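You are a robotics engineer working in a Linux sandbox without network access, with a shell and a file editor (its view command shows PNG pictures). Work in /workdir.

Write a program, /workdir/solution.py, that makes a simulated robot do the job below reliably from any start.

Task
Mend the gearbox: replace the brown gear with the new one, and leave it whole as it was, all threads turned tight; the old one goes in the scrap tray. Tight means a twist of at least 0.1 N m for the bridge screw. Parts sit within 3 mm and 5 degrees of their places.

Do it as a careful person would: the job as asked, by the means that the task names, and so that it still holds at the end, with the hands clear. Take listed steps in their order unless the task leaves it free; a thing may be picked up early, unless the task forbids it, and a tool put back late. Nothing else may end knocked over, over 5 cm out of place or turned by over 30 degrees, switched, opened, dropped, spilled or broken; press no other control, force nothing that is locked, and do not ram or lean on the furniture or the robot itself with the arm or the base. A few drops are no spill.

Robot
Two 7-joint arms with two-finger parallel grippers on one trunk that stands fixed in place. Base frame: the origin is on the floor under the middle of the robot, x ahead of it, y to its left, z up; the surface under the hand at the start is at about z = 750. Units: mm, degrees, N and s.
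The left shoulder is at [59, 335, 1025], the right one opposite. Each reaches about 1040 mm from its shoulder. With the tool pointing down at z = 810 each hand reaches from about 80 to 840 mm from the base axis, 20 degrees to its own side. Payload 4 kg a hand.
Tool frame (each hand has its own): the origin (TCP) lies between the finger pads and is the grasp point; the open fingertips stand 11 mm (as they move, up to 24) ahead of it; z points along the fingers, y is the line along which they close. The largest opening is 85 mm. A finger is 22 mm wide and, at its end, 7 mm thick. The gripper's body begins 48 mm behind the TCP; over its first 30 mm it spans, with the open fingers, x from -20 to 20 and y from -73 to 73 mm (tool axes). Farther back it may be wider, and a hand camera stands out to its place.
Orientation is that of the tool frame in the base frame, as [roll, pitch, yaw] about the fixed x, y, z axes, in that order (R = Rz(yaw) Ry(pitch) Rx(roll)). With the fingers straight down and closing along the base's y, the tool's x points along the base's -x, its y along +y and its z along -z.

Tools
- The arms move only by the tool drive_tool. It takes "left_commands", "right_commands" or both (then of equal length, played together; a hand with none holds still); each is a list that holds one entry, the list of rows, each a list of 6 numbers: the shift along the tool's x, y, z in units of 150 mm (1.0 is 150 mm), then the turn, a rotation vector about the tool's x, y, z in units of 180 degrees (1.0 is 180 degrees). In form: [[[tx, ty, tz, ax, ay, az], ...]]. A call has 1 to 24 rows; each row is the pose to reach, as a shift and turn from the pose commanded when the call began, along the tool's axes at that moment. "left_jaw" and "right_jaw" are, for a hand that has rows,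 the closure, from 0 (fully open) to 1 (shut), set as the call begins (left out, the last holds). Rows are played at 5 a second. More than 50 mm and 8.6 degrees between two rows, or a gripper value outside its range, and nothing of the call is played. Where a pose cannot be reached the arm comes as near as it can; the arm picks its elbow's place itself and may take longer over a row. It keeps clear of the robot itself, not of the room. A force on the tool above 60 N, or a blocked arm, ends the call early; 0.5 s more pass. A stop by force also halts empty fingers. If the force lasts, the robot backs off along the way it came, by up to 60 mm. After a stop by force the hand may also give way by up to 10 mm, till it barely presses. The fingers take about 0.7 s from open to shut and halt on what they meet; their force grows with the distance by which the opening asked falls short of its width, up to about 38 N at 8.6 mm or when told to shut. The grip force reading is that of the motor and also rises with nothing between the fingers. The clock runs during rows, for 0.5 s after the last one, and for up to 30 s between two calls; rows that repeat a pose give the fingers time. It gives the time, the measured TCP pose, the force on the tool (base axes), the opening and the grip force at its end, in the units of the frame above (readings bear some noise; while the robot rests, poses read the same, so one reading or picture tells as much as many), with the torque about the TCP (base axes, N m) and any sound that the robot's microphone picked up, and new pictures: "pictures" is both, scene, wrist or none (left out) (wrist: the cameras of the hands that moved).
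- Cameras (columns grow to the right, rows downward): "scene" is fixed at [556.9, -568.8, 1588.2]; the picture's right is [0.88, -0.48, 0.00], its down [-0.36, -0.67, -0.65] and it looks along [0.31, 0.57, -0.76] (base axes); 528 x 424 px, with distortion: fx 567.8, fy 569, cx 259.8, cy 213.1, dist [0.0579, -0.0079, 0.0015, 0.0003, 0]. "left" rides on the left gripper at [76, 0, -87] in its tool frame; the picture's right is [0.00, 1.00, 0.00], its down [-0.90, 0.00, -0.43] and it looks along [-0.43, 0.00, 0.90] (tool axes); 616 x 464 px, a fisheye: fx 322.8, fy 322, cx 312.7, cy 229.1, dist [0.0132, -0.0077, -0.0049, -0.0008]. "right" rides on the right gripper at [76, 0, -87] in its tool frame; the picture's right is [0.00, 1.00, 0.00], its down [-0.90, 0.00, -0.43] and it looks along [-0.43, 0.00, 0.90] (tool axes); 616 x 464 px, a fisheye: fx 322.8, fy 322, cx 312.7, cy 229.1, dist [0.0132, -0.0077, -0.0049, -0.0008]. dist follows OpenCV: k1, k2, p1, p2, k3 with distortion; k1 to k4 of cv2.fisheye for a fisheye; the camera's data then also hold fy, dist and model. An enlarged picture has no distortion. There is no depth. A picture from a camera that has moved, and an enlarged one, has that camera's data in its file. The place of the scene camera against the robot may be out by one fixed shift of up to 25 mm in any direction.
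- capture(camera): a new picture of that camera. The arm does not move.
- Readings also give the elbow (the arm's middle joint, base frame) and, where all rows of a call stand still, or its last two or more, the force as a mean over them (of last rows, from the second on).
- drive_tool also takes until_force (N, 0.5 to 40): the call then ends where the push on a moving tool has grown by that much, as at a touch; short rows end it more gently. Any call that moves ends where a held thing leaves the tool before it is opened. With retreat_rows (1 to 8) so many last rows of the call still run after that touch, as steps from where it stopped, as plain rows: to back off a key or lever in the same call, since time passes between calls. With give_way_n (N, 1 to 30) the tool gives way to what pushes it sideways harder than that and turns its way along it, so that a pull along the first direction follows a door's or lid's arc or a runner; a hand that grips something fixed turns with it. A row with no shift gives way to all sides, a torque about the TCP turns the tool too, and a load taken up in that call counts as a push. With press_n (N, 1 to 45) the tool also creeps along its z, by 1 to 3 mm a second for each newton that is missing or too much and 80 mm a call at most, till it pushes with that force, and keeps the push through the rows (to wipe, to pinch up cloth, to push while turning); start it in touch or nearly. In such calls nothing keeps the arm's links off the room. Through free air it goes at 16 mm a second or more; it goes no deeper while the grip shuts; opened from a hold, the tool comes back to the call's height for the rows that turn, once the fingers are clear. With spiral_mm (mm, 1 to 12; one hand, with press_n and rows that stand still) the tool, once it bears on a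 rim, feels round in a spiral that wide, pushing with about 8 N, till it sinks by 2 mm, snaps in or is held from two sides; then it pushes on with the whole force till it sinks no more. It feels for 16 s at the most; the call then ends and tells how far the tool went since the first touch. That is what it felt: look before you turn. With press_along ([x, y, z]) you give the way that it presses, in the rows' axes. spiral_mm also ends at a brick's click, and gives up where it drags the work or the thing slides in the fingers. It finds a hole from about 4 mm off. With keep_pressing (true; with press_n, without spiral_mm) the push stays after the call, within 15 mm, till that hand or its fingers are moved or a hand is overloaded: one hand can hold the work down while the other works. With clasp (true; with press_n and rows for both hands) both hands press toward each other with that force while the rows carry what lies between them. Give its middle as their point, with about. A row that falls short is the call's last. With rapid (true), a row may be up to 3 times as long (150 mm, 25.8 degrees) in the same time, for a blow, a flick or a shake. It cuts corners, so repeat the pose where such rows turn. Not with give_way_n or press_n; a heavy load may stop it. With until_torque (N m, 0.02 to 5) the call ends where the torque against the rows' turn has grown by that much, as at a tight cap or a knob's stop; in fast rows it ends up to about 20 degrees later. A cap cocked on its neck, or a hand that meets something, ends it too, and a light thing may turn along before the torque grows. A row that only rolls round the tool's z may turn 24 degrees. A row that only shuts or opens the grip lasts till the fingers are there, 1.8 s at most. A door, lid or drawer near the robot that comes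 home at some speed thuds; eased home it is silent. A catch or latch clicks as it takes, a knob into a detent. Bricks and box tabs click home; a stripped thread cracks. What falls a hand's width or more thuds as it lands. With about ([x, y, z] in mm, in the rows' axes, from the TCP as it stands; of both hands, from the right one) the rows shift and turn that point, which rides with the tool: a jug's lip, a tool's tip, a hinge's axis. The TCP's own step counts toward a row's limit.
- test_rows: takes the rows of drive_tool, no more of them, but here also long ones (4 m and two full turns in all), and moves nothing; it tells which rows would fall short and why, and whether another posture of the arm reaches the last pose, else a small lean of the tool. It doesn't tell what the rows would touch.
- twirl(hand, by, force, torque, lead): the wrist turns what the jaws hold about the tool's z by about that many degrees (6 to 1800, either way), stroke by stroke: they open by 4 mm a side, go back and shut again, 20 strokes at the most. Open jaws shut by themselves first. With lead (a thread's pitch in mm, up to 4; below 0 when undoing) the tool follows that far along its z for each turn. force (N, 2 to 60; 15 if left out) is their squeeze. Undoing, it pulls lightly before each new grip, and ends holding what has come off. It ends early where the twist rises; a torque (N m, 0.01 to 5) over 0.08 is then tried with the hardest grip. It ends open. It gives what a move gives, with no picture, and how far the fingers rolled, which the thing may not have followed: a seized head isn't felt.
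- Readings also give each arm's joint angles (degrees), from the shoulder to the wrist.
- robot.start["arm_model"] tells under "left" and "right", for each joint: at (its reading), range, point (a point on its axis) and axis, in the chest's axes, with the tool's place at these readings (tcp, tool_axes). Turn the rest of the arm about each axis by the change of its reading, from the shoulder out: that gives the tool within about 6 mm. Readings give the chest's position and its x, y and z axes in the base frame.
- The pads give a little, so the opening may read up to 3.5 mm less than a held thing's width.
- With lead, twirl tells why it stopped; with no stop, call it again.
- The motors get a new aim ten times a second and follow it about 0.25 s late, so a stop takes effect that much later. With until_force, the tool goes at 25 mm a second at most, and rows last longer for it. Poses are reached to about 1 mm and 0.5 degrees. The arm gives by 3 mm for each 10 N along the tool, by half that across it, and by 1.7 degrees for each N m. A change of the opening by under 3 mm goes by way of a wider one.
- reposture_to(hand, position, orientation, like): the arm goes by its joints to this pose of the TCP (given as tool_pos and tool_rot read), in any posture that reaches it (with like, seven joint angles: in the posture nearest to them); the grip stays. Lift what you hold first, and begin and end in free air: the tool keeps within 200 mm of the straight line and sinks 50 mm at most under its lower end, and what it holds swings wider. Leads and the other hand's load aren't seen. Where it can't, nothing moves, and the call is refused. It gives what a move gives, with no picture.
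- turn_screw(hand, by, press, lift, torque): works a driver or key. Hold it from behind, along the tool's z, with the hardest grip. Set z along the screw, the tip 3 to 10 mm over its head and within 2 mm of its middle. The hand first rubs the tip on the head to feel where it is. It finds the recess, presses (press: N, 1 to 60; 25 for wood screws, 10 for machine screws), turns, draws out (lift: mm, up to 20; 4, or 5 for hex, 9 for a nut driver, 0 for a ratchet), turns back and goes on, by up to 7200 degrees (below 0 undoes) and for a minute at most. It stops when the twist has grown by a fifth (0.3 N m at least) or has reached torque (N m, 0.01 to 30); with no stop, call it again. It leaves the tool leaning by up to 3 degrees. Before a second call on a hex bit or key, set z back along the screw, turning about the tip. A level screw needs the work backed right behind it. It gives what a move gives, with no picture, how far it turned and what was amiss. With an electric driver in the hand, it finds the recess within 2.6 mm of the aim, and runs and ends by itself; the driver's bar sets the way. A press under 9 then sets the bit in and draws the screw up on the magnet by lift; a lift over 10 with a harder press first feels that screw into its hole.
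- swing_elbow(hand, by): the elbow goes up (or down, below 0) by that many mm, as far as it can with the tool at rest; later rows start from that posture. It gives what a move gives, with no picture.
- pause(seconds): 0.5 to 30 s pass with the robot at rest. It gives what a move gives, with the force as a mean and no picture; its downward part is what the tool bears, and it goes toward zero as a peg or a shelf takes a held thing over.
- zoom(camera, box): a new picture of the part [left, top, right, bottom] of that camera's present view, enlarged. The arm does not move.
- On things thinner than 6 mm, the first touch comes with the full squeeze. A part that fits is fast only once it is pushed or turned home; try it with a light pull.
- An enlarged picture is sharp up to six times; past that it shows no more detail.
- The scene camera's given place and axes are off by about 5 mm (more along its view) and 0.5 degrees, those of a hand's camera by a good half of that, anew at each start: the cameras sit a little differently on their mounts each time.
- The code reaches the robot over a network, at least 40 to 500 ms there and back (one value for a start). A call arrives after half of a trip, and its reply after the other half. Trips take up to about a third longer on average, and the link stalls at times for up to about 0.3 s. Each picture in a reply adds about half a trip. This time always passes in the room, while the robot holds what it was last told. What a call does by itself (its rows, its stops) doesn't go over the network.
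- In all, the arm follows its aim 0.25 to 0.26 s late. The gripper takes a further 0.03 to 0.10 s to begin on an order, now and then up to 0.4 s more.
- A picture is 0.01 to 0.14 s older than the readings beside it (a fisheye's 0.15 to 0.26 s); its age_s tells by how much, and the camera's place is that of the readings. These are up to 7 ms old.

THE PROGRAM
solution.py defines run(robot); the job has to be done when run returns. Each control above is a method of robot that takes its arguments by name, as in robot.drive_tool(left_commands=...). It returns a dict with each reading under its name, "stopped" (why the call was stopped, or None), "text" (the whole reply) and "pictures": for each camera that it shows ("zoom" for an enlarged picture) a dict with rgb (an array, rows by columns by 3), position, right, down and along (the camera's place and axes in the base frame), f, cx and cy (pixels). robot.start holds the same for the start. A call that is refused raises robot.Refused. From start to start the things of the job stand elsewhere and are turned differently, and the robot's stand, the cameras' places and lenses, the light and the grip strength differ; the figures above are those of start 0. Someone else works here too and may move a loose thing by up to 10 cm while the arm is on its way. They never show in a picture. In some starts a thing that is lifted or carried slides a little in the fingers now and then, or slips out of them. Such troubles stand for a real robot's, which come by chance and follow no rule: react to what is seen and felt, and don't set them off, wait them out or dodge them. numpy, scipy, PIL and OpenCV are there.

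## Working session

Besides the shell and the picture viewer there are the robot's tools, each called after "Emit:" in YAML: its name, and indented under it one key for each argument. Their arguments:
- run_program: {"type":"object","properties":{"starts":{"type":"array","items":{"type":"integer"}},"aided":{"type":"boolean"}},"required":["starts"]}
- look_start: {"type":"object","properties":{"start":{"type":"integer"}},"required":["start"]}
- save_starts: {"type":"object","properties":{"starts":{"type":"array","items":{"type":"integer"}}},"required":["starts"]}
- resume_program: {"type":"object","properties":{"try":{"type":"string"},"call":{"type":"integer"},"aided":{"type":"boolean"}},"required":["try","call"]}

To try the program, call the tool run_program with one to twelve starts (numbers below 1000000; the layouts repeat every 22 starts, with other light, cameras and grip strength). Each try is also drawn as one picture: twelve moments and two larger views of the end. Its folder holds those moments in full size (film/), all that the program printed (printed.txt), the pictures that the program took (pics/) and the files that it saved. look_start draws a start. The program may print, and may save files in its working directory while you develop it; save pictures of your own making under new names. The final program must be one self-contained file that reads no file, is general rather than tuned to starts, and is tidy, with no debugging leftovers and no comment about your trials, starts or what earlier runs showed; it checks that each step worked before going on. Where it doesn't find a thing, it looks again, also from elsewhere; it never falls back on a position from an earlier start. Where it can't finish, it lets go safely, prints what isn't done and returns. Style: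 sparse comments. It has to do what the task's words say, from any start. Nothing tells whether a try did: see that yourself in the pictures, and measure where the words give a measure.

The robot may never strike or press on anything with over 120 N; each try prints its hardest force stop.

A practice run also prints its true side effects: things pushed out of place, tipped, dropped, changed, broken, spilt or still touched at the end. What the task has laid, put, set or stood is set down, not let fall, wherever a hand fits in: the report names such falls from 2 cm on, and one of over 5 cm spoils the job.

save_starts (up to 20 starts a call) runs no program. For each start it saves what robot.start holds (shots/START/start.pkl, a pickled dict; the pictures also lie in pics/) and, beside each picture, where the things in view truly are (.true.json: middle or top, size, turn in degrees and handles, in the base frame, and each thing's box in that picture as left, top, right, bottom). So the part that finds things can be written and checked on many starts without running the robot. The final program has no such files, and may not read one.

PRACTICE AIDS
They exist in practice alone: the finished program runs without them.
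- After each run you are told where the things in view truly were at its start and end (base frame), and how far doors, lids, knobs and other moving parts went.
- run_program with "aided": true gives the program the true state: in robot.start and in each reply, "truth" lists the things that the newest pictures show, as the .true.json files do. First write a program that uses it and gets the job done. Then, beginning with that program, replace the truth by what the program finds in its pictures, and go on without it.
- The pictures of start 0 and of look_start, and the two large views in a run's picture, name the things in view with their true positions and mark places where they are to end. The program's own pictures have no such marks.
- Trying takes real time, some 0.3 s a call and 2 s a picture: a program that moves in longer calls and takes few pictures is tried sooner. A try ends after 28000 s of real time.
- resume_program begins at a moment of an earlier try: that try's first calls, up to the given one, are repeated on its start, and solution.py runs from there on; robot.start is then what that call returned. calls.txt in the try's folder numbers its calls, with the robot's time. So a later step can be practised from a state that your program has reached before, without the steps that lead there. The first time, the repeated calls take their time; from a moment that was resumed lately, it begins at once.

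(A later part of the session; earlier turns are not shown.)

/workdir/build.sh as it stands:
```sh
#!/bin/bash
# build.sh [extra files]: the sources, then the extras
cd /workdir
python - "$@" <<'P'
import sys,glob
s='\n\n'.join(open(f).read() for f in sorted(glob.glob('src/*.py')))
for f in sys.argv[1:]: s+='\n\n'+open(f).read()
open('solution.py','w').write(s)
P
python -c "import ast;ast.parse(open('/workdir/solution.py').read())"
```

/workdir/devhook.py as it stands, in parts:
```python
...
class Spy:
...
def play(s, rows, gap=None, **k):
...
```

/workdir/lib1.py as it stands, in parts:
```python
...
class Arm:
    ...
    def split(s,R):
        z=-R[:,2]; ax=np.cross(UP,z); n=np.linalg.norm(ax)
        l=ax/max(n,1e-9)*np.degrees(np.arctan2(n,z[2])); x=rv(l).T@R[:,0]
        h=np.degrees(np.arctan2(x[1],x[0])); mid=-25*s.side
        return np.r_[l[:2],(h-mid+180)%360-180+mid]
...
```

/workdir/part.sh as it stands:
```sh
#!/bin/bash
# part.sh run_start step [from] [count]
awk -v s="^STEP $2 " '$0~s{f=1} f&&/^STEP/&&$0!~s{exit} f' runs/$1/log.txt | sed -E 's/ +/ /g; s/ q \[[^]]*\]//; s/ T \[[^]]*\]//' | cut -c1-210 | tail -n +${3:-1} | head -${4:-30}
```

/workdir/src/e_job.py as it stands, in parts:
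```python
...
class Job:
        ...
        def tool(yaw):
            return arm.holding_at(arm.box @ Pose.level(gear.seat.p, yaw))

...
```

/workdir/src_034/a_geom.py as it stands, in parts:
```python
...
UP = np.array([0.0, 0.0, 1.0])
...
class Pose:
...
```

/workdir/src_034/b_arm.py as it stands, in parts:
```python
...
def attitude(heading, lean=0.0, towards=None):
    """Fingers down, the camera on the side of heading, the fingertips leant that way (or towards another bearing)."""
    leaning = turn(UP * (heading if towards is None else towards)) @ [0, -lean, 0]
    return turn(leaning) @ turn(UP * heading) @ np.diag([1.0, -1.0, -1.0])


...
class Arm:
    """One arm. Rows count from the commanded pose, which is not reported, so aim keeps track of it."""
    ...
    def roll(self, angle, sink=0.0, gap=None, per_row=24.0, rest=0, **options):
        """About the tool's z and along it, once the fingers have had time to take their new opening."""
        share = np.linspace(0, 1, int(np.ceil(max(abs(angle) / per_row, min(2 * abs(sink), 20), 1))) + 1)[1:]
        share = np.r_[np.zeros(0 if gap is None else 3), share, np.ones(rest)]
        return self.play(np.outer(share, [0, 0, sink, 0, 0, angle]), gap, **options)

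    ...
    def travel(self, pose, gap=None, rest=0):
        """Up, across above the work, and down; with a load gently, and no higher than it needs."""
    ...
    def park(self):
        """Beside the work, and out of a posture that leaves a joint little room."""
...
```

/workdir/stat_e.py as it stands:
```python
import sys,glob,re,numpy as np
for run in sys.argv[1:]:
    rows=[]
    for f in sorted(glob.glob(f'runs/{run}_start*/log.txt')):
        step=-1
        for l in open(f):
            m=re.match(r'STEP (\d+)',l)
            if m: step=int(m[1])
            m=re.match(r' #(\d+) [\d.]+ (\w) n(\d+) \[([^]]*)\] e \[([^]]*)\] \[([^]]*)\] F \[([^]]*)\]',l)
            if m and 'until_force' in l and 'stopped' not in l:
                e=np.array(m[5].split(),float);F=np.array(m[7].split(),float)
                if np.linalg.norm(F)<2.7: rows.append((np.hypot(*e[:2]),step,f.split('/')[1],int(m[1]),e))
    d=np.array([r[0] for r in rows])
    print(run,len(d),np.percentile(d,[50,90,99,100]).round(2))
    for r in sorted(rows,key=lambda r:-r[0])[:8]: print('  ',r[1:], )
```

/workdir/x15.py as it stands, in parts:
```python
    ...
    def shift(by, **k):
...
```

Emit:
run_program:
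  starts: [131,132,133,134,135,136,137,138,139,140,141,142]

```text
start 131: the program ran to its end; ended at 852 s after 332 calls; force stops 0; side effects: none; picture: runs/043_start131/film.png
truly, at the start (base frame, mm): new gear middle [643.0, -154.0, 773.0], turned -161.0 degrees; blue output gear middle [596.0, 44.0, 832.0], turned 3.0 degrees; red bearing bridge middle [596.0, 78.0, 852.0], turned -90.0 degrees; bridge screw middle [596.0, 150.0, 844.0], turned -90.0 degrees; bridge screw middle [596.0, 6.0, 844.0], turned -90.0 degrees; brown gear middle [596.0, 82.0, 827.0], turned 84.0 degrees; drive scrap top [590.0, 342.0, 762.0], turned -90.0 degrees; yellow cross screwdriver middle [522.0, -110.0, 773.0], turned -90.0 degrees; gearbox frame middle [596.0, 78.0, 803.0], turned -90.0 degrees; repair board middle [570.0, 80.0, 759.0], turned -90.0 degrees; scrap tray middle [590.0, 342.0, 770.0], turned -90.0 degrees; parts scale tare button middle [739.0, -15.0, 769.0], slid to -0.0 (shut 0.0, open 2.0); ball bearing middle [735.0, -100.0, 753.0], turned -90.0 degrees; green idler wheel middle [750.0, -160.0, 756.0], turned -90.0 degrees
truly, at the end (base frame, mm): new gear middle [597.0, 82.0, 827.0], turned -109.0 degrees; blue output gear middle [597.0, 43.0, 832.0], turned 9.0 degrees; red bearing bridge middle [597.0, 77.0, 852.0], turned -90.0 degrees; bridge screw middle [597.0, 149.0, 844.0], turned -100.0 degrees; bridge screw middle [597.0, 5.0, 844.0], turned -75.0 degrees; brown gear middle [590.0, 341.0, 777.0], turned 141.0 degrees; drive scrap top [591.0, 342.0, 762.0], turned -90.0 degrees; scrap tray middle [591.0, 342.0, 770.0], turned -90.0 degrees; thumb nut middle [750.0, 460.0, 764.0], turned -63.0 degrees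; clamp plate middle [750.0, 460.0, 762.0], turned -63.0 degrees; yellow cross screwdriver middle [523.0, -110.0, 773.0], turned -90.0 degrees; short printed finger link middle [775.0, 605.0, 754.0], turned -114.0 degrees; parts tray middle [775.0, 265.0, 760.0], turned -90.0 degrees; gearbox frame middle [597.0, 77.0, 803.0], turned -90.0 degrees; toothed pulley middle [825.0, 505.0, 758.0], turned -90.0 degrees
truly, parts that move: parts scale tare button slides from 0 (shut) to 2 (open) mm: -0 at the start, -0 to -0 on the way, -0 at the end; tight bore of the green idler wheel slides from 0 (shut) to 5 (open) mm: 0 at the start, 0 to 0 on the way, 0 at the end
0: 28s; 1: 120s; 2: 100s; 3: 28s; 4: 30s; 5: 33s; 6: 47s; 7: 47s; 8: 32s; 9: 189s; 10: 192s; 11: 3s; The gearbox is mended.

start 132: the program ran to its end; ended at 742 s after 278 calls; force stops 0; side effects: none; picture: runs/043_start132/film.png
truly, at the start (base frame, mm): new gear middle [728.0, -194.0, 772.0], turned 78.0 degrees; blue output gear middle [646.0, -56.0, 832.0], turned 3.0 degrees; red bearing bridge middle [646.0, -22.0, 852.0], turned -90.0 degrees; bridge screw middle [646.0, 50.0, 844.0], turned -90.0 degrees; brown gear middle [646.0, -18.0, 827.0], turned 84.0 degrees; drive scrap top [640.0, 242.0, 762.0], turned -90.0 degrees; yellow cross screwdriver middle [572.0, -210.0, 773.0], turned -90.0 degrees; gearbox frame middle [646.0, -22.0, 803.0], turned -90.0 degrees; scrap tray middle [640.0, 242.0, 770.0], turned -90.0 degrees; repair board middle [620.0, -20.0, 759.0], turned -90.0 degrees
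truly, at the end (base frame, mm): new gear middle [646.0, -18.0, 827.0], turned 134.0 degrees; blue output gear middle [645.0, -56.0, 832.0], turned 7.0 degrees; red bearing bridge middle [646.0, -22.0, 852.0], turned -90.0 degrees; bridge screw middle [646.0, 50.0, 844.0], turned -91.0 degrees; bridge screw middle [645.0, -94.0, 844.0], turned -79.0 degrees; brown gear middle [640.0, 241.0, 777.0], turned 130.0 degrees; drive scrap top [640.0, 242.0, 762.0], turned -90.0 degrees; yellow cross screwdriver middle [572.0, -210.0, 773.0], turned -90.0 degrees; scrap tray middle [640.0, 242.0, 770.0], turned -90.0 degrees; thumb nut middle [800.0, 360.0, 764.0], turned -63.0 degrees; clamp plate middle [800.0, 360.0, 762.0], turned -63.0 degrees; short printed finger link middle [825.0, 505.0, 754.0], turned -114.0 degrees; tight bore of the green idler wheel middle [800.0, -260.0, 758.0], slid to 0.0 (shut 0.0, open 5.0)
truly, parts that move: parts scale tare button slides from 0 (shut) to 2 (open) mm: -0 at the start, -0 to -0 on the way, -0 at the end; tight bore of the green idler wheel slides from 0 (shut) to 5 (open) mm: 0 at the start, 0 to 0 on the way, 0 at the end
0: 27s; 1: 102s; 2: 117s; 3: 26s; 4: 28s; 5: 30s; 6: 42s; 7: 43s; 8: 31s; 9: 144s; 10: 146s; 11: 3s; The gearbox is mended.

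start 133: the program ran to its end; ended at 767 s after 288 calls; force stops 0; side effects: none; picture: runs/043_start133/film.png
truly, at the start (base frame, mm): new gear middle [735.0, -248.0, 770.0], turned 31.0 degrees; blue output gear middle [646.0, -56.0, 832.0], turned 3.0 degrees; red bearing bridge middle [646.0, -22.0, 852.0], turned -90.0 degrees; bridge screw middle [646.0, 50.0, 844.0], turned -90.0 degrees; bridge screw middle [646.0, -94.0, 844.0], turned -90.0 degrees; brown gear middle [646.0, -18.0, 827.0], turned 84.0 degrees; drive scrap top [640.0, 242.0, 762.0], turned -90.0 degrees; yellow cross screwdriver middle [572.0, -210.0, 773.0], turned -90.0 degrees; scrap tray middle [640.0, 242.0, 770.0], turned -90.0 degrees; gearbox frame middle [646.0, -22.0, 803.0], turned -90.0 degrees; repair board middle [620.0, -20.0, 759.0], turned -90.0 degrees; ball bearing middle [785.0, -200.0, 753.0], turned -90.0 degrees; tight bore of the green idler wheel middle [800.0, -260.0, 758.0], slid to 0.0 (shut 0.0, open 5.0); green idler wheel middle [800.0, -260.0, 756.0], turned -90.0 degrees; parts scale tare button middle [789.0, -115.0, 769.0], slid to -0.0 (shut 0.0, open 2.0)
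truly, at the end (base frame, mm): new gear middle [646.0, -18.0, 827.0], turned 70.0 degrees; blue output gear middle [645.0, -56.0, 832.0], turned -5.0 degrees; red bearing bridge middle [646.0, -23.0, 852.0], turned -90.0 degrees; bridge screw middle [646.0, 49.0, 844.0], turned -78.0 degrees; bridge screw middle [646.0, -95.0, 844.0], turned -46.0 degrees; brown gear middle [640.0, 240.0, 777.0], turned 130.0 degrees; drive scrap top [640.0, 242.0, 762.0], turned -90.0 degrees; scrap tray middle [640.0, 242.0, 770.0], turned -90.0 degrees; yellow cross screwdriver middle [572.0, -210.0, 773.0], turned -90.0 degrees; thumb nut middle [800.0, 360.0, 764.0], turned -63.0 degrees; clamp plate middle [800.0, 360.0, 762.0], turned -63.0 degrees; short printed finger link middle [825.0, 505.0, 754.0], turned -114.0 degrees
truly, parts that move: tight bore of the green idler wheel slides from 0 (shut) to 5 (open) mm: 0 at the start, 0 to 0 on the way, 0 at the end; parts scale tare button slides from 0 (shut) to 2 (open) mm: -0 at the start, -0 to -0 on the way, -0 at the end
0: 27s; 1: 103s; 2: 121s; 3: 27s; 4: 29s; 5: 32s; 6: 46s; 7: 45s; 8: 33s; 9: 145s; Could not tighten the second screw: the fingers did not come down beside the screw
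10: 131s; 11: 3s; The gearbox is mended.

start 134: the program ran to its end; ended at 855 s after 332 calls; force stops 0; side effects: none; picture: runs/043_start134/film.png
truly, at the start (base frame, mm): new gear middle [749.0, -130.0, 773.0], turned -104.0 degrees; blue output gear middle [696.0, 44.0, 832.0], turned 3.0 degrees; red bearing bridge middle [696.0, 78.0, 852.0], turned -90.0 degrees; bridge screw middle [696.0, 150.0, 844.0], turned -90.0 degrees; bridge screw middle [696.0, 6.0, 844.0], turned -90.0 degrees; brown gear middle [696.0, 82.0, 827.0], turned 84.0 degrees; drive scrap top [690.0, 342.0, 762.0], turned -90.0 degrees; scrap tray middle [690.0, 342.0, 770.0], turned -90.0 degrees; gearbox frame middle [696.0, 78.0, 803.0], turned -90.0 degrees; yellow cross screwdriver middle [622.0, -110.0, 773.0], turned -90.0 degrees; repair board middle [670.0, 80.0, 759.0], turned -90.0 degrees
truly, at the end (base frame, mm): new gear middle [697.0, 81.0, 827.0], turned -45.0 degrees; blue output gear middle [697.0, 43.0, 832.0], turned -7.0 degrees; red bearing bridge middle [697.0, 77.0, 852.0], turned -90.0 degrees; bridge screw middle [697.0, 149.0, 844.0], turned -84.0 degrees; bridge screw middle [697.0, 5.0, 844.0], turned -97.0 degrees; brown gear middle [690.0, 340.0, 777.0], turned 140.0 degrees; drive scrap top [691.0, 342.0, 762.0], turned -90.0 degrees; scrap tray middle [691.0, 342.0, 770.0], turned -90.0 degrees; yellow cross screwdriver middle [623.0, -110.0, 773.0], turned -90.0 degrees; thumb nut middle [850.0, 460.0, 764.0], turned -63.0 degrees
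truly, parts that move: parts scale tare button slides from 0 (shut) to 2 (open) mm: -0 at the start, -0 to -0 on the way, -0 at the end; tight bore of the green idler wheel slides from 0 (shut) to 5 (open) mm: 0 at the start, 0 to 0 on the way, 0 at the end
0: 26s; 1: 127s; 2: 106s; 3: 26s; 4: 27s; 5: 30s; 6: 45s; 7: 44s; 8: 29s; 9: 190s; 10: 198s; 11: 4s; The gearbox is mended.

start 135: the program ran to its end; ended at 796 s after 278 calls; force stops 0; side effects: none; picture: runs/043_start135/film.png
truly, at the start (base frame, mm): new gear middle [768.0, -271.0, 773.0], turned 95.0 degrees; blue output gear middle [696.0, -56.0, 832.0], turned 3.0 degrees; red bearing bridge middle [696.0, -22.0, 852.0], turned -90.0 degrees; bridge screw middle [696.0, 50.0, 844.0], turned -90.0 degrees; bridge screw middle [696.0, -94.0, 844.0], turned -90.0 degrees; brown gear middle [696.0, -18.0, 827.0], turned 84.0 degrees; drive scrap top [690.0, 242.0, 762.0], turned -90.0 degrees; scrap tray middle [690.0, 242.0, 770.0], turned -90.0 degrees; yellow cross screwdriver middle [622.0, -210.0, 773.0], turned -90.0 degrees; gearbox frame middle [696.0, -22.0, 803.0], turned -90.0 degrees; repair board middle [670.0, -20.0, 759.0], turned -90.0 degrees
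truly, at the end (base frame, mm): new gear middle [696.0, -18.0, 827.0], turned 134.0 degrees; blue output gear middle [695.0, -56.0, 832.0], turned 21.0 degrees; red bearing bridge middle [696.0, -22.0, 852.0], turned -90.0 degrees; bridge screw middle [696.0, 50.0, 844.0], turned -67.0 degrees; bridge screw middle [695.0, -94.0, 844.0], turned -72.0 degrees; brown gear middle [689.0, 242.0, 777.0], turned 130.0 degrees; drive scrap top [690.0, 242.0, 762.0], turned -90.0 degrees; yellow cross screwdriver middle [622.0, -210.0, 773.0], turned -90.0 degrees; scrap tray middle [690.0, 242.0, 770.0], turned -90.0 degrees
truly, parts that move: parts scale tare button slides from 0 (shut) to 2 (open) mm: -0 at the start, -0 to -0 on the way, -0 at the end; tight bore of the green idler wheel slides from 0 (shut) to 5 (open) mm: 0 at the start, 0 to 0 on the way, 0 at the end
0: 29s; 1: 112s; 2: 132s; 3: 29s; 4: 33s; 5: 34s; 6: 46s; 7: 50s; 8: 36s; 9: 143s; 10: 144s; 11: 3s; The gearbox is mended.

start 136: the program ran to its end; ended at 878 s after 338 calls; force stops 0; side effects: none; picture: runs/043_start136/film.png
truly, at the start (base frame, mm): new gear middle [663.0, -268.0, 773.0], turned -57.0 degrees; blue output gear middle [596.0, -106.0, 832.0], turned 3.0 degrees; red bearing bridge middle [596.0, -72.0, 852.0], turned -90.0 degrees; bridge screw middle [596.0, 0.0, 844.0], turned -90.0 degrees; bridge screw middle [596.0, -144.0, 844.0], turned -90.0 degrees; brown gear middle [596.0, -68.0, 827.0], turned 84.0 degrees; drive scrap top [590.0, 192.0, 762.0], turned -90.0 degrees; scrap tray middle [590.0, 192.0, 770.0], turned -90.0 degrees; gearbox frame middle [596.0, -72.0, 803.0], turned -90.0 degrees; repair board middle [570.0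, -70.0, 759.0], turned -90.0 degrees; parts tray middle [775.0, 115.0, 760.0], turned -90.0 degrees; thumb nut middle [750.0, 310.0, 764.0], turned -63.0 degrees; yellow cross screwdriver middle [522.0, -260.0, 773.0], turned -90.0 degrees; clamp plate middle [750.0, 310.0, 762.0], turned -63.0 degrees; small purple finger knuckle middle [842.0, 242.0, 756.0], turned -102.0 degrees
truly, at the end (base frame, mm): new gear middle [597.0, -67.0, 827.0], turned -7.0 degrees; blue output gear middle [597.0, -105.0, 832.0], turned 3.0 degrees; red bearing bridge middle [597.0, -71.0, 852.0], turned -90.0 degrees; bridge screw middle [597.0, 1.0, 844.0], turned -85.0 degrees; bridge screw middle [597.0, -143.0, 844.0], turned -150.0 degrees; brown gear middle [590.0, 193.0, 777.0], turned 120.0 degrees; drive scrap top [591.0, 193.0, 762.0], turned -90.0 degrees; yellow cross screwdriver middle [523.0, -259.0, 773.0], turned -90.0 degrees; scrap tray middle [591.0, 193.0, 770.0], turned -90.0 degrees; tight bore of the green idler wheel middle [750.0, -310.0, 758.0], slid to 0.0 (shut 0.0, open 5.0); green idler wheel middle [750.0, -310.0, 756.0], turned -90.0 degrees; thumb nut middle [750.0, 310.0, 764.0], turned -63.0 degrees; short printed finger link middle [775.0, 455.0, 754.0], turned -114.0 degrees; clamp plate middle [750.0, 310.0, 762.0], turned -63.0 degrees; ball bearing middle [735.0, -250.0, 753.0], turned -90.0 degrees; long printed finger link middle [815.0, 485.0, 754.0], turned -38.0 degrees
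truly, parts that move: home key slides from 0 (shut) to 2 (open) mm: -0 at the start, -0 to -0 on the way, -0 at the end; tight bore of the green idler wheel slides from 0 (shut) to 5 (open) mm: 0 at the start, 0 to 0 on the way, 0 at the end; parts scale tare button slides from 0 (shut) to 2 (open) mm: -0 at the start, -0 to -0 on the way, -0 at the end
0: 35s; 1: 116s; 2: 122s; 3: 27s; 4: 30s; 5: 32s; 6: 47s; 7: 43s; 8: 35s; 9: 199s; 10: 186s; 11: 3s; The gearbox is mended.

start 137: the program ran to its end; ended at 878 s after 305 calls; force stops 0; side effects: none; picture: runs/043_start137/film.png
truly, at the start (base frame, mm): new gear middle [742.0, -186.0, 773.0], turned -4.0 degrees; blue output gear middle [696.0, -6.0, 832.0], turned 3.0 degrees; red bearing bridge middle [696.0, 28.0, 852.0], turned -90.0 degrees; bridge screw middle [696.0, 100.0, 844.0], turned -90.0 degrees; bridge screw middle [696.0, -44.0, 844.0], turned -90.0 degrees; brown gear middle [696.0, 32.0, 827.0], turned 84.0 degrees; drive scrap top [690.0, 292.0, 762.0], turned -90.0 degrees; yellow cross screwdriver middle [622.0, -160.0, 773.0], turned -90.0 degrees
truly, at the end (base frame, mm): new gear middle [696.0, 31.0, 827.0], turned 44.0 degrees; blue output gear middle [696.0, -7.0, 832.0], turned -8.0 degrees; red bearing bridge middle [696.0, 27.0, 852.0], turned -90.0 degrees; bridge screw middle [696.0, 99.0, 844.0], turned -80.0 degrees; bridge screw middle [696.0, -45.0, 844.0], turned -86.0 degrees; brown gear middle [689.0, 292.0, 777.0], turned 130.0 degrees; drive scrap top [690.0, 291.0, 762.0], turned -90.0 degrees; scrap tray middle [690.0, 291.0, 770.0], turned -90.0 degrees; yellow cross screwdriver middle [622.0, -161.0, 773.0], turned -90.0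 degrees
truly, parts that move: parts scale tare button slides from 0 (shut) to 2 (open) mm: -0 at the start, -0 to -0 on the way, -0 at the end; tight bore of the green idler wheel slides from 0 (shut) to 5 (open) mm: 0 at the start, 0 to 0 on the way, 0 at the end
0: 29s; 1: 116s; 2: 128s; 3: 28s; 4: 31s; 5: 36s; 6: 48s; 7: 49s; 8: 35s; 9: 208s; 10: 163s; 11: 3s; The gearbox is mended.

start 138: the program ran to its end; ended at 817 s after 281 calls; force stops 0; side effects: none; picture: runs/043_start138/film.png
truly, at the start (base frame, mm): new gear middle [711.0, -251.0, 773.0], turned -68.0 degrees; blue output gear middle [646.0, -56.0, 832.0], turned 3.0 degrees; red bearing bridge middle [646.0, -22.0, 852.0], turned -90.0 degrees; bridge screw middle [646.0, 50.0, 844.0], turned -90.0 degrees; bridge screw middle [646.0, -94.0, 844.0], turned -90.0 degrees; brown gear middle [646.0, -18.0, 827.0], turned 84.0 degrees; drive scrap top [640.0, 242.0, 762.0], turned -90.0 degrees; yellow cross screwdriver middle [572.0, -210.0, 773.0], turned -90.0 degrees; scrap tray middle [640.0, 242.0, 770.0], turned -90.0 degrees; gearbox frame middle [646.0, -22.0, 803.0], turned -90.0 degrees; repair board middle [620.0, -20.0, 759.0], turned -90.0 degrees; ball bearing middle [785.0, -200.0, 753.0], turned -90.0 degrees; parts scale tare button middle [789.0, -115.0, 769.0], slid to -0.0 (shut 0.0, open 2.0); tight bore of the green idler wheel middle [800.0, -260.0, 758.0], slid to 0.0 (shut 0.0, open 5.0); green idler wheel middle [800.0, -260.0, 756.0], turned -90.0 degrees; thumb nut middle [800.0, 360.0, 764.0], turned -63.0 degrees
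truly, at the end (base frame, mm): new gear middle [645.0, -18.0, 827.0], turned -7.0 degrees; blue output gear middle [645.0, -56.0, 832.0], turned 17.0 degrees; red bearing bridge middle [645.0, -22.0, 852.0], turned -90.0 degrees; bridge screw middle [646.0, 50.0, 844.0], turned -78.0 degrees; bridge screw middle [645.0, -94.0, 844.0], turned -83.0 degrees; brown gear middle [640.0, 242.0, 777.0], turned 130.0 degrees; drive scrap top [640.0, 242.0, 762.0], turned -90.0 degrees; scrap tray middle [640.0, 242.0, 770.0], turned -90.0 degrees; yellow cross screwdriver middle [572.0, -210.0, 773.0], turned -90.0 degrees; thumb nut middle [800.0, 360.0, 764.0], turned -63.0 degrees; clamp plate middle [800.0, 360.0, 762.0], turned -63.0 degrees; short printed finger link middle [825.0, 505.0, 754.0], turned -114.0 degrees
truly, parts that move: parts scale tare button slides from 0 (shut) to 2 (open) mm: -0 at the start, -0 to -0 on the way, -0 at the end; tight bore of the green idler wheel slides from 0 (shut) to 5 (open) mm: 0 at the start, 0 to 0 on the way, 0 at the end
0: 30s; 1: 110s; 2: 128s; 3: 31s; 4: 33s; 5: 36s; 6: 53s; 7: 52s; 8: 38s; 9: 149s; 10: 150s; 11: 3s; The gearbox is mended.

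start 139: the program ran to its end; ended at 815 s after 299 calls; force stops 0; side effects: none; picture: runs/043_start139/film.png
truly, at the start (base frame, mm): new gear middle [753.0, -301.0, 773.0], turned 21.0 degrees; blue output gear middle [696.0, -106.0, 832.0], turned 3.0 degrees; red bearing bridge middle [696.0, -72.0, 852.0], turned -90.0 degrees; bridge screw middle [696.0, 0.0, 844.0], turned -90.0 degrees; bridge screw middle [696.0, -144.0, 844.0], turned -90.0 degrees; brown gear middle [696.0, -68.0, 827.0], turned 84.0 degrees; drive scrap top [690.0, 192.0, 762.0], turned -90.0 degrees; yellow cross screwdriver middle [622.0, -260.0, 773.0], turned -90.0 degrees; gearbox frame middle [696.0, -72.0, 803.0], turned -90.0 degrees; repair board middle [670.0, -70.0, 759.0], turned -90.0 degrees; scrap tray middle [690.0, 192.0, 770.0], turned -90.0 degrees
truly, at the end (base frame, mm): new gear middle [696.0, -67.0, 827.0], turned 71.0 degrees; blue output gear middle [696.0, -105.0, 832.0], turned -5.0 degrees; red bearing bridge middle [696.0, -71.0, 852.0], turned -90.0 degrees; bridge screw middle [696.0, 0.0, 844.0], turned -88.0 degrees; bridge screw middle [696.0, -144.0, 844.0], turned -77.0 degrees; brown gear middle [689.0, 192.0, 777.0], turned 120.0 degrees; drive scrap top [690.0, 192.0, 762.0], turned -90.0 degrees; yellow cross screwdriver middle [622.0, -260.0, 773.0], turned -90.0 degrees; scrap tray middle [690.0, 192.0, 770.0], turned -90.0 degrees
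truly, parts that move: parts scale tare button slides from 0 (shut) to 2 (open) mm: -0 at the start, -0 to -0 on the way, -0 at the end; tight bore of the green idler wheel slides from 0 (shut) to 5 (open) mm: 0 at the start, 0 to 0 on the way, 0 at the end
0: 26s; 1: 106s; 2: 111s; 3: 42s; 4: 28s; 5: 30s; 6: 42s; 7: 42s; 8: 29s; 9: 158s; 10: 194s; 11: 2s; The gearbox is mended.

start 140: the program ran to its end; ended at 838 s after 330 calls; force stops 0; side effects: none; picture: runs/043_start140/film.png
truly, at the start (base frame, mm): new gear middle [706.0, -166.0, 773.0], turned 171.0 degrees; blue output gear middle [646.0, -6.0, 832.0], turned 3.0 degrees; red bearing bridge middle [646.0, 28.0, 852.0], turned -90.0 degrees; bridge screw middle [646.0, 100.0, 844.0], turned -90.0 degrees; brown gear middle [646.0, 32.0, 827.0], turned 84.0 degrees; drive scrap top [640.0, 292.0, 762.0], turned -90.0 degrees; yellow cross screwdriver middle [572.0, -160.0, 773.0], turned -90.0 degrees; gearbox frame middle [646.0, 28.0, 803.0], turned -90.0 degrees; scrap tray middle [640.0, 292.0, 770.0], turned -90.0 degrees; repair board middle [620.0, 30.0, 759.0], turned -90.0 degrees
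truly, at the end (base frame, mm): new gear middle [647.0, 33.0, 827.0], turned -135.0 degrees; blue output gear middle [647.0, -5.0, 832.0], turned 7.0 degrees; red bearing bridge middle [647.0, 29.0, 852.0], turned -90.0 degrees; bridge screw middle [648.0, 101.0, 844.0], turned -72.0 degrees; bridge screw middle [648.0, -43.0, 844.0], turned -98.0 degrees; brown gear middle [640.0, 293.0, 777.0], turned 130.0 degrees; drive scrap top [641.0, 292.0, 762.0], turned -90.0 degrees; scrap tray middle [641.0, 292.0, 770.0], turned -90.0 degrees; yellow cross screwdriver middle [573.0, -160.0, 773.0], turned -90.0 degrees; thumb nut middle [800.0, 410.0, 764.0], turned -63.0 degrees; clamp plate middle [800.0, 410.0, 762.0], turned -63.0 degrees
truly, parts that move: parts scale tare button slides from 0 (shut) to 2 (open) mm: -0 at the start, -0 to -0 on the way, -0 at the end; tight bore of the green idler wheel slides from 0 (shut) to 5 (open) mm: 0 at the start, 0 to 0 on the way, 0 at the end
0: 27s; 1: 107s; 2: 116s; 3: 25s; 4: 29s; 5: 30s; 6: 42s; 7: 40s; 8: 32s; 9: 184s; 10: 200s; 11: 2s; The gearbox is mended.

start 141: the program ran to its end; ended at 960 s after 326 calls; force stops 0; side effects: none; picture: runs/043_start141/film.png
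truly, at the start (base frame, mm): new gear middle [791.0, -95.0, 770.0], turned 6.0 degrees; blue output gear middle [696.0, 44.0, 832.0], turned 3.0 degrees; red bearing bridge middle [696.0, 78.0, 852.0], turned -90.0 degrees; bridge screw middle [696.0, 150.0, 844.0], turned -90.0 degrees; bridge screw middle [696.0, 6.0, 844.0], turned -90.0 degrees; brown gear middle [696.0, 82.0, 827.0], turned 84.0 degrees; drive scrap top [690.0, 342.0, 762.0], turned -90.0 degrees; yellow cross screwdriver middle [622.0, -110.0, 773.0], turned -90.0 degrees; gearbox frame middle [696.0, 78.0, 803.0], turned -90.0 degrees; repair board middle [670.0, 80.0, 759.0], turned -90.0 degrees
truly, at the end (base frame, mm): new gear middle [698.0, 81.0, 827.0], turned 58.0 degrees; blue output gear middle [698.0, 43.0, 832.0], turned 15.0 degrees; red bearing bridge middle [698.0, 77.0, 852.0], turned -90.0 degrees; bridge screw middle [698.0, 149.0, 844.0], turned -84.0 degrees; bridge screw middle [698.0, 5.0, 844.0], turned -92.0 degrees; brown gear middle [692.0, 341.0, 777.0], turned 139.0 degrees; drive scrap top [692.0, 341.0, 762.0], turned -90.0 degrees; scrap tray middle [692.0, 341.0, 770.0], turned -90.0 degrees; yellow cross screwdriver middle [623.0, -111.0, 773.0], turned -90.0 degrees; thumb nut middle [850.0, 460.0, 764.0], turned -63.0 degrees
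truly, parts that move: parts scale tare button slides from 0 (shut) to 2 (open) mm: -0 at the start, -0 to -0 on the way, -0 at the end; tight bore of the green idler wheel slides from 0 (shut) to 5 (open) mm: 0 at the start, 0 to 0 on the way, 0 at the end
0: 32s; 1: 138s; 2: 113s; 3: 32s; 4: 34s; 5: 37s; 6: 54s; 7: 50s; 8: 35s; 9: 207s; 10: 220s; 11: 4s; The gearbox is mended.

start 142: the program ran to its end; ended at 863 s after 305 calls; force stops 0; side effects: none; picture: runs/043_start142/film.png
truly, at the start (base frame, mm): new gear middle [747.0, -157.0, 773.0], turned -3.0 degrees; blue output gear middle [646.0, -6.0, 832.0], turned 3.0 degrees; red bearing bridge middle [646.0, 28.0, 852.0], turned -90.0 degrees; bridge screw middle [646.0, 100.0, 844.0], turned -90.0 degrees; bridge screw middle [646.0, -44.0, 844.0], turned -90.0 degrees; brown gear middle [646.0, 32.0, 827.0], turned 84.0 degrees; drive scrap top [640.0, 292.0, 762.0], turned -90.0 degrees; scrap tray middle [640.0, 292.0, 770.0], turned -90.0 degrees; gearbox frame middle [646.0, 28.0, 803.0], turned -90.0 degrees; repair board middle [620.0, 30.0, 759.0], turned -90.0 degrees; yellow cross screwdriver middle [572.0, -160.0, 773.0], turned -90.0 degrees; parts tray middle [825.0, 215.0, 760.0], turned -90.0 degrees
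truly, at the end (base frame, mm): new gear middle [647.0, 32.0, 827.0], turned 45.0 degrees; blue output gear middle [646.0, -6.0, 832.0], turned 7.0 degrees; red bearing bridge middle [647.0, 28.0, 852.0], turned -91.0 degrees; bridge screw middle [647.0, 100.0, 844.0], turned -77.0 degrees; bridge screw middle [646.0, -44.0, 844.0], turned -98.0 degrees; brown gear middle [641.0, 292.0, 777.0], turned 130.0 degrees; drive scrap top [641.0, 291.0, 762.0], turned -90.0 degrees; scrap tray middle [641.0, 291.0, 770.0], turned -90.0 degrees; yellow cross screwdriver middle [573.0, -161.0, 773.0], turned -90.0 degrees; thumb nut middle [800.0, 410.0, 764.0], turned -63.0 degrees; clamp plate middle [800.0, 410.0, 762.0], turned -63.0 degrees
truly, parts that move: parts scale tare button slides from 0 (shut) to 2 (open) mm: -0 at the start, -0 to -0 on the way, -0 at the end; tight bore of the green idler wheel slides from 0 (shut) to 5 (open) mm: 0 at the start, 0 to 0 on the way, 0 at the end
0: 29s; 1: 110s; 2: 128s; 3: 28s; 4: 32s; 5: 35s; 6: 52s; 7: 48s; 8: 36s; 9: 201s; 10: 155s; 11: 3s; The gearbox is mended.
```

```bash
cd /workdir; cat tight.py; python tight.py 043; python stat_e.py 043; grep -n "idle" runs/043_start133/log.txt | head -50 | cut -c1-120
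```

```text
import re,sys,glob
for d in sorted(glob.glob(f'runs/{sys.argv[1]}_*')):
    t=open(d+'/log.txt').read(); line=[]
    for st in ('STEP 9','STEP 10'):
        if st+' ' not in t: continue
        part=t.split(st+' ')[1].split('STEP')[0]
        out=[];g=[]
        for l in part.split('\n'):
            m=re.search(r' ([lr]) n(\d+) \[(.*?)\] e .* gap (\S+) (\S+) q \[(.*?)\] (.*)',l)
            if not m: continue
            th=re.search(r"until_torque': ([\d.]+)",l)
            if th:
                k=round(float(th.group(1)),2)
                stop='T' if 'torque grew' in l else 'L' if 'left the tool' in l else 'B' if 'blocked' in l else '?' if 'stopped' in l else '-'
                row=re.search(r'in row (\d+)',l)
                out.append(('' if k==0.3 else (' W' if 'press_n' in l else ' P')+str(k)[1:])+stop+(row.group(1) if row else '')); h=m.group(1)
                if k==0.3: g.append(float(m.group(5)))
        if g: line.append(f"{h} {sorted(g)[len(g)//2]:.0f}N "+''.join(out))
    print(d[9:],' | '.join(line))
start131 l 26N --------- P.14---- W.12T2 | l 26N --------- P.14---- W.12T3
start132 l 44N --------- P.14T4 | r 44N --------- P.14T3
start133 l 42N --------- P.14T3
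start134 l 28N --------- P.14---- W.12T2 | l 28N --------- P.14---- W.12T2
start135 l 34N -------L5- P.14T4 | r 34N -------L5- P.14T4
start136 r 20N --------- P.14---- W.12T7 | r 20N --------- P.14---- W.12T3
start137 l 34N --------- P.14---- W.12T8 | r 34N --------- P.14T8
start138 l 42N --------- P.14T2 | r 42N -------L5- P.14T5
start139 r 40N --------- P.14T10 | r 40N --------- P.14---- W.12T4
start140 l 26N -------L14- P.14---- W.12T5 | r 26N --------- P.14---- W.12T9
start141 l 21N --------- P.14---- W.12T3 | l 21N --------- P.14---- W.12T6
start142 l 33N --------- P.14---- W.12T6 | r 33N --------- P.14T8
043 306 [0.41 1.03 1.42 1.86]
   (2, '043_start140', 50, array([-0.16, -1.85,  0.85]))
   (6, '043_start138', 139, array([0.04, 1.7 , 0.11]))
   (6, '043_start137', 139, array([-1.34, -0.57, -0.41]))
   (6, '043_start133', 139, array([-1.38, -0.35, -0.03]))
   (10, '043_start138', 247, array([-0.51,  1.31, -2.08]))
   (2, '043_start138', 50, array([1.18, 0.61, 0.34]))
   (10, '043_start142', 271, array([1.25, 0.37, 0.5 ]))
   (10, '043_start140', 268, array([ 1.08, -0.73, -0.78]))
7:     idle left [ 0.1  0.3 -0.1  0.   0.   0. ]
10:     idle left [-0.2 -0.1  0.1  0.   0.   0. ]
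52:     idle right [0.1 0.3 0.  0.  0.  0. ]
59:     idle right [0.  0.2 0.  0.  0.  0. ]
81:     idle right [ 0.2  0.  -0.1  0.   0.   0. ]
93:     idle right [ 0.1 -0.2  0.1  0.   0.   0. ]
139:     idle right [-0.1 -0.2  0.   0.   0.   0. ]
146:     idle right [ 0.   0.2 -0.1  0.   0.   0. ]
170:     idle left [ 0.1 -0.3 -0.1  0.   0.  -0.1]
215:     idle right [0.  0.2 0.  0.  0.  0.1]
241:     idle right [-0.2 -0.1  0.1  0.   0.   0. ]
243:     idle right [ 0.2  0.  -0.1  0.   0.   0. ]
291:     idle right [0.2 0.  0.  0.  0.  0. ]
297:     idle right [ 0.  -0.2  0.   0.   0.   0. ]
321:     idle left [ 0.3 -0.2 -0.1  0.   0.  -0.1]
345:     idle left [ 0.2 -0.1 -0.1 -0.1  0.   0. ]
366:     idle left [-0.2  0.2  0.   0.   0.   0.1]
370:     idle left [ 0.2 -0.2  0.   0.   0.  -0.1]
```

```bash
cd /workdir; ./part.sh 043_start133 10 1 22
```

```text
STEP 10 tighten the second screw after call 240
 #241 608.2 l n1 [645.3 50.9 908.7] e [-0.35 0.72 -0.81] [-0. -0. 0.] F [ 0.5 -0.8 0.5] gap 0.1 31.8 
 #242 611.7 l n10 [ 478.4 438.7 1018.4] e [-1.5 -1.22 -1.5 ] [ 0.3 0.1 -0.2] F [ 0.3 -0.2 -0.3] gap 0.1 32.4 
 #243 reposture left [480.0, 440.4, 1019.7] [-18.0, 12.2, -3.4, 98.6, 0.3, 59.4, 2.7] []
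 #244 619.8 r n11 [640.6 -85.1 914.5] e [0. 0. 0.] [0. 0. 0.] F [0.7 0. 0.7] gap 84.9 0.1 
 #245 picture 36 right
 fit GEARBOX [645.03 -22.11 848.4 ] yaw 0.22 tilt [0. 0.] moved [-0.86 0.66 0.05] 0.75 in tool [ 30.55 -55.65 65.92]
 #246 621.6 r n1 [644.2 -96.2 887.5] e [-0.22 -0.42 0.19] [ 0.1 -0. 0. ] F [ 0.1 -0.4 0.1] gap 15.6 0.0 
 idle left [ 0.3 -0.2 -0.1 0. 0. -0.1]
 #247 623.2 r n5 [646. -97.6 881.9] e [ 1.16 -2.61 -0.33] [-0.3 0.2 0.1] F [0.5 0.9 0.4] gap 15.6 0.1 {'until_force': 4} ["stopped in row 5 (right hand): the force on the tool changed by as much as was asked; t
 #248 624.1 r n1 [645.4 -98.6 881. ] e [ 0.56 -3.61 -1.23] [-0.3 0.2 0.1] F [ 0.3 -0.2 0.4] gap 21.6 0.1 
 #249 625.9 r n4 [646. -99.2 908.7] e [ 0.22 -0.79 -0.24] [-0.1 0. -0. ] F [-0.5 -0.3 -1. ] gap 21.6 0.1 {'until_force': 20} 
 #250 629.1 r n9 [ 481.3 -438.9 1020.8] e [1.18 1. 0.73] [0. 0.1 0. ] F [-0.1 0.4 -0.5] gap 21.6 0.0 
STEP 10 tighten the second screw after call 250
 #251 632.7 r n11 [643.5 -94.2 916.1] e [-1.87 0.48 1.78] [-0. -0. 0.] F [0.5 0.2 0.2] gap 84.8 0.0 
 #252 picture 37 right
 fit GEARBOX [644.99 -22.12 848.39] yaw 0.23 tilt [0. 0.] moved [-0.04 -0.01 -0.01] 0.74 in tool [ 31.56 -64.5 67.74]
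 #253 634.3 r n1 [644. -93.5 887.3] e [-1.06 0.52 0.64] [-0.2 -0.1 -0.1] F [-0.6 0.8 0.1] gap 15.6 0.0 
 #254 635.9 r n5 [646. -95.3 878.1] e [ 0.4 -0.65 0.86] [-0.2 -0. -0. ] F [-0.3 0.2 0.6] gap 15.6 0.1 {'until_force': 4} 
 #255 638.4 r n13 [645.2 -94.7 873.3] e [-0.27 -0.26 -0.02] [-0.2 -0.1 0.1] F [-0.4 0.2 0.2] gap 15.6 0.1 {'until_force': 3} ["stopped in row 9 (right hand): the force on the tool changed by as much as was aske
 #256 639.2 r n1 [644.8 -95.6 875.7] e [-0.47 -1.48 0.9 ] [ 0.2 -0.4 0.1] F [-0.3 0.7 0.1] gap 15.6 0.0 
 #257 642.6 r n9 [644.6 -94.4 874.1] e [-0.67 -0.28 -0.7 ] [ 0.1 -0. 0.2] F [-0.6 0.3 -1.1] gap 15.6 0.1 
```

```bash
cd /workdir; grep -n "#24[3-7] \|#16[0-9] .* r \|#17[0-2] .* r " runs/043_start133/log.txt | sed -E 's/ +/ /g; s/ T \[[^]]*\]//' | cut -c1-200 | tail -12; grep -n " r n" runs/043_start133/log.txt | awk -F'#' '{split($2,a," "); if (a[1]<244) l=$0} END{print l}' | cut -c1-220; grep -n "reposture" runs/043_start133/log.txt | cut -c1-150
cat > stat_r.py <<'P'
import sys,glob,re,numpy as np
for run in sys.argv[1:]:
    n=0
    for f in sorted(glob.glob(f'runs/{run}_start*/log.txt')):
        step=-1; L=[]
        for l in open(f):
            m=re.match(r'STEP (\d+)',l)
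            if m: step=int(m[1])
            m=re.match(r' #(\d+) [\d.]+ (\w) n(\d+) \[([^]]*)\] e \[([^]]*)\] \[([^]]*)\] F \[([^]]*)\]',l)
            if m: L.append((int(m[1]),m[2],step,int(m[3]),np.array(m[5].split(),float),l,np.array(m[4].split(),float)))
        for i,r in enumerate(L[:-3]):
            big=np.linalg.norm(r[4])>4.5 and 'stopped' not in r[5]
            zero=not r[4].any() and '{' not in r[5]
            if zero or (big and abs(r[6][1])<400): print(f.split('/')[1],r[:4],r[6],'RESET' if zero else r[4],[x[4].round(1).tolist() for x in L[i+1:i+4] if x[1]==r[1]])
P
python stat_r.py 035 043 | cut -c1-200 | head -50
```

```text
316: #243 reposture left [480.0, 440.4, 1019.7] [-18.0, 12.2, -3.4, 98.6, 0.3, 59.4, 2.7] []
317: #244 619.8 r n11 [640.6 -85.1 914.5] e [0. 0. 0.] [0. 0. 0.] F [0.7 0. 0.7] gap 84.9 0.1 q [ 32 51 25 53 -19 79 12] 
318: #245 picture 36 right
320: #246 621.6 r n1 [644.2 -96.2 887.5] e [-0.22 -0.42 0.19] [ 0.1 -0. 0. ] F [ 0.1 -0.4 0.1] gap 15.6 0.0 q [ 32 52 26 56 -21 75 15] 
322: #247 623.2 r n5 [646. -97.6 881.9] e [ 1.16 -2.61 -0.33] [-0.3 0.2 0.1] F [0.5 0.9 0.4] gap 15.6 0.1 q [ 32 53 26 56 -21 75 15] {'until_force': 4} ["stopped in row 5 (right hand): the force on th
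204: #158 388.2 r n10 [ 475.1 -436.6 1021.3] e [-4.77  3.31  1.26] [ 0.1 -0.2  0. ] F [ 0.3 -0.8  0.5] T [ 0.    0.04 -0.01] gap 84.9 0.0 q [ 22  13  46 101 -13  60  16]  
316: #243 reposture left [480.0, 440.4, 1019.7] [-18.0, 12.2, -3.4, 98.6, 0.3, 59.4, 2.7] []
035_start114 (238, 'r', 9, 6) [596.1   1.1 887.5] RESET [[0.0, -0.2, 0.3], [0.0, -0.4, -0.1], [0.3, -0.3, -0.1]]
035_start114 (245, 'r', 9, 6) [596.5  -1.  888.4] RESET [[-0.1, 0.1, 0.2], [0.2, -0.5, -0.1], [-0.7, 0.2, -0.7]]
035_start114 (252, 'r', 9, 6) [ 5.962e+02 -6.000e-01  8.896e+02] RESET [[0.2, -0.0, -0.3], [0.1, 0.3, -0.0], [-0.1, 0.2, -0.7]]
035_start114 (301, 'r', 10, 6) [ 596.6 -144.6  892.9] RESET [[0.8, 0.3, -0.3], [0.7, 1.7, 0.1], [-0.1, 0.2, -0.1]]
035_start114 (308, 'r', 10, 6) [ 597.2 -142.6  891.6] RESET [[1.0, -0.1, 0.5], [0.8, 0.2, -0.6], [0.2, 0.0, 0.1]]
035_start114 (315, 'r', 10, 6) [ 597.5 -143.   892.7] RESET [[0.5, -1.0, -0.0], [-0.0, 0.4, -0.2], [0.1, 0.2, 0.1]]
035_start115 (304, 'r', 10, 6) [696.7 -42.  882.8] RESET [[0.2, -0.2, 0.1], [-0.4, -0.5, -0.6], [-0.2, -0.2, -0.6]]
035_start115 (311, 'r', 10, 6) [696.4 -43.1 882.5] RESET [[-0.0, -0.0, 0.1], [1.1, -0.1, -1.0], [0.3, 0.1, -0.1]]
035_start115 (318, 'r', 10, 6) [697.  -42.9 882.1] RESET [[-0.1, 0.2, 0.1], [0.1, 0.7, 0.5], [-0.4, -0.3, 0.3]]
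035_start122 (259, 'r', 10, 1) [594.3 -43.4 874. ] RESET [[0.0, 0.0, 0.1], [-0.1, -0.6, -0.8], [-0.2, -0.2, 0.2]]
035_start123 (227, 'r', 9, 1) [644.2 -49.7 873.6] RESET [[-0.5, 0.5, -0.8], [-0.2, -0.2, 0.0], [-0.3, -0.4, -0.3]]
035_start124 (237, 'l', 9, 6) [ 6.475e+02 -5.000e-01  8.843e+02] RESET [[-0.1, -0.0, 0.2], [-0.3, 0.5, -0.6], [-0.0, 0.1, 0.2]]
035_start124 (244, 'l', 9, 6) [ 6.454e+02 -2.000e-01  8.848e+02] RESET [[0.2, 0.1, 0.0], [0.4, -0.1, -1.0], [0.1, -0.4, 0.1]]
035_start124 (251, 'l', 9, 6) [6.468e+02 5.000e-01 8.847e+02] RESET [[0.0, -0.2, -0.1], [-0.5, 0.1, 0.7], [0.0, 0.6, -0.0]]
035_start124 (301, 'r', 10, 6) [ 647.  -143.7  888.8] RESET [[0.0, 0.1, -0.1], [-0.3, -0.4, -0.4], [0.1, -0.1, 0.2]]
035_start124 (308, 'r', 10, 6) [ 646.8 -142.1  889. ] RESET [[0.0, -0.4, 0.1], [-0.1, -0.2, 0.1], [0.1, -0.7, -0.5]]
035_start124 (315, 'r', 10, 6) [ 647.4 -143.4  890.5] RESET [[-0.0, -0.1, -0.2], [-0.1, -0.2, -0.9], [-0.3, -0.1, -0.3]]
035_start125 (237, 'l', 9, 6) [646.7  49.2 885.4] RESET [[-0.0, 0.0, 0.0], [-0.5, 0.1, 0.6], [0.2, 0.5, 0.1]]
035_start125 (244, 'l', 9, 6) [647.2  47.9 884.1] RESET [[0.0, 0.3, 0.2], [-0.6, -0.4, 0.2], [0.8, 0.2, -0.3]]
035_start125 (251, 'l', 9, 6) [647.3  50.8 885.8] RESET [[-0.3, -0.4, 0.1], [-0.0, 0.3, -0.2], [0.6, -0.2, 0.1]]
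035_start126 (241, 'r', 9, 7) [692.8  -1.2 881.8] RESET [[0.0, -0.1, 0.0], [-0.4, 0.5, -0.3], [0.1, 0.2, -0.2]]
035_start126 (248, 'r', 9, 7) [691.7  -3.  882. ] RESET [[0.1, -0.1, 0.0], [0.3, 0.6, -0.1], [-0.0, -0.1, -0.1]]
035_start126 (255, 'r', 9, 7) [692.7  -2.9 882.3] RESET [[0.1, 0.2, 0.1], [0.0, 0.2, 0.4], [0.0, -0.3, -0.6]]
035_start126 (304, 'r', 10, 6) [ 697.8 -144.4  885.4] RESET [[-0.2, 0.1, 0.0], [-0.2, 0.3, 0.2], [-0.0, 0.4, -0.1]]
035_start126 (311, 'r', 10, 6) [ 697.6 -143.3  886.5] RESET [[-0.2, 0.1, -0.1], [0.3, 0.9, 0.6], [-0.0, -0.0, -0.2]]
035_start126 (318, 'r', 10, 6) [ 696.5 -142.2  884.9] RESET [[0.1, -0.3, 0.1], [0.3, 0.6, 0.9], [0.3, 0.1, 0.3]]
035_start127 (223, 'r', 9, 1) [696.7 -51.  873.7] RESET [[-0.6, 0.1, -0.2], [-0.1, -0.2, 0.2], [0.5, -0.0, -0.2]]
035_start127 (258, 'r', 10, 1) [ 694.7 -194.7  873.6] RESET [[-0.3, 0.3, -0.5], [0.1, -0.1, -0.0], [-0.2, -0.3, 0.5]]
035_start129 (156, 'l', 7, 13) [599.8 -27.5 918.8] [ 0.14 -4.8  -1.55] [[1.0, -1.0, -0.8], [-0.9, 0.1, -0.2], [-1.0, 0.9, 0.4]]
035_start129 (243, 'l', 9, 6) [646.7  50.3 888.3] RESET [[-0.1, -0.0, -0.1], [-0.1, 0.5, -0.7], [0.9, -0.0, 0.0]]
035_start129 (250, 'l', 9, 6) [648.   48.4 888.8] RESET [[0.2, 0.0, -0.4], [0.7, -0.7, 0.4], [-0.6, -0.2, 0.1]]
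035_start129 (257, 'l', 9, 6) [647.5  49.6 886.2] RESET [[-0.2, -0.1, 0.1], [0.4, -0.3, 0.2], [-0.7, -0.2, -0.1]]
035_start129 (307, 'r', 10, 6) [647.5 -93.8 885.9] RESET [[-0.0, 0.0, 0.1], [-0.1, 0.0, 0.0], [-0.4, 0.4, 0.6]]
035_start129 (314, 'r', 10, 6) [646.5 -93.3 885.7] RESET [[0.2, 0.1, 0.3], [-0.6, 0.1, -0.1], [-0.0, -0.6, -0.2]]
035_start129 (321, 'r', 10, 6) [645.9 -96.2 888.1] RESET [[0.0, 0.3, -0.3], [-0.2, 1.3, -0.7], [0.6, 0.4, -0.0]]
035_start130 (244, 'r', 9, 6) [697.9 -50.2 884.7] RESET [[0.2, -0.1, -0.3], [-0.1, 0.1, -0.4], [-0.4, -0.4, -0.0]]
035_start130 (251, 'r', 9, 6) [697.3 -50.1 882.6] RESET [[-0.0, -0.1, 0.1], [0.3, 0.6, 0.1], [0.3, -0.0, 0.2]]
035_start130 (258, 'r', 9, 6) [697.8 -49.4 882.7] RESET [[-0.2, -0.2, 0.1], [-0.3, -0.4, 0.2], [0.3, -0.4, -0.1]]
035_start130 (295, 'r', 10, 1) [ 697.3 -195.2  876.9] RESET [[-0.5, -0.4, 0.1], [0.0, -0.1, -0.3], [-0.3, 0.1, 0.1]]
035_start130 (307, 'r', 10, 6) [ 697.5 -194.8  886.3] RESET [[-0.1, 0.2, 0.0], [-0.3, 0.8, 0.1], [0.3, 0.1, 0.1]]
035_start130 (314, 'r', 10, 6) [ 698.  -194.3  887. ] RESET [[0.1, -0.1, -0.0], [0.1, 0.4, -0.1], [-0.1, 0.1, -0.6]]
035_start130 (321, 'r', 10, 6) [ 697.1 -194.7  886.1] RESET [[-0.0, 0.0, -0.1], [0.4, 0.4, 0.3], [-0.0, 0.0, 0.4]]
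043_start131 (243, 'l', 9, 6) [595.6 149.7 893.4] RESET [[0.2, -0.6, -1.4], [-0.8, -1.2, -1.2], [0.1, -0.1, -0.2]]
043_start131 (250, 'l', 9, 6) [595.3 148.5 893.8] RESET [[0.6, 0.7, -1.4], [0.4, 1.1, -1.1], [0.2, 0.2, -0.2]]
043_start131 (257, 'l', 9, 6) [596.2 151.  894. ] RESET [[0.1, -2.2, -0.8], [0.3, -1.6, -1.3], [-0.1, -0.4, -0.2]]
043_start131 (306, 'l', 10, 6) [595.9   6.  889.6] RESET [[0.1, 0.1, -0.2], [-0.2, -0.0, -0.9], [-0.2, -0.0, -0.2]]
043_start131 (313, 'l', 10, 6) [595.5   5.  888.5] RESET [[0.1, 0.1, 0.1], [-0.3, -0.2, 0.1], [-0.6, -0.1, -0.1]]
043_start131 (320, 'l', 10, 6) [597.8   6.8 889.6] RESET [[-0.3, -0.1, -0.1], [0.0, 0.5, 0.3], [-0.4, 0.1, -0.2]]
043_start133 (130, 'r', 6, 12) [593.7 -22.2 917.6] [-4.51  0.15 -2.97] [[-1.8, -2.4, 1.5], [-2.1, -1.2, -0.5], [-1.8, -1.7, -0.1]]
043_start133 (244, 'r', 10, 11) [640.6 -85.1 914.5] RESET [[-0.2, -0.4, 0.2], [1.2, -2.6, -0.3], [0.6, -3.6, -1.2]]
```

```bash
cd /workdir; cat > x17.py <<'P'
def run(robot):
    spy = Spy(robot); L, R = Arm(spy, 'left'), Arm(spy, 'right')
    def idle(): return np.array(spy.last['right_tool_pos']) - R.aim.p
    L.park(); R.park()
    for k in range(6):
        R.travel(Pose((645, -94, 915), attitude(25)), 85, rest=2); a = R.tool.p - R.aim.p
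        R.play(np.zeros((6, 6))); b = R.tool.p - R.aim.p
        R.travel(Pose((480, -440, 1020), attitude(-12, 10))); c = R.tool.p - R.aim.p
        if k % 2: R.play(np.zeros((6, 6)))
        c2 = R.tool.p - R.aim.p
        L.shift(UP * 10 * (-1) ** k, rest=5); d = idle()
        L.roll(10 * (-1) ** k, until_torque=0.02); L.play(np.zeros((3, 6)), press_n=1) if k > 3 else None
        print(k, 'there', a.round(1), b.round(1), 'park', c.round(1), c2.round(1), 'idle', d.round(1), idle().round(1))
P
./build.sh devhook.py x17.py
```

```text
(no output)
```

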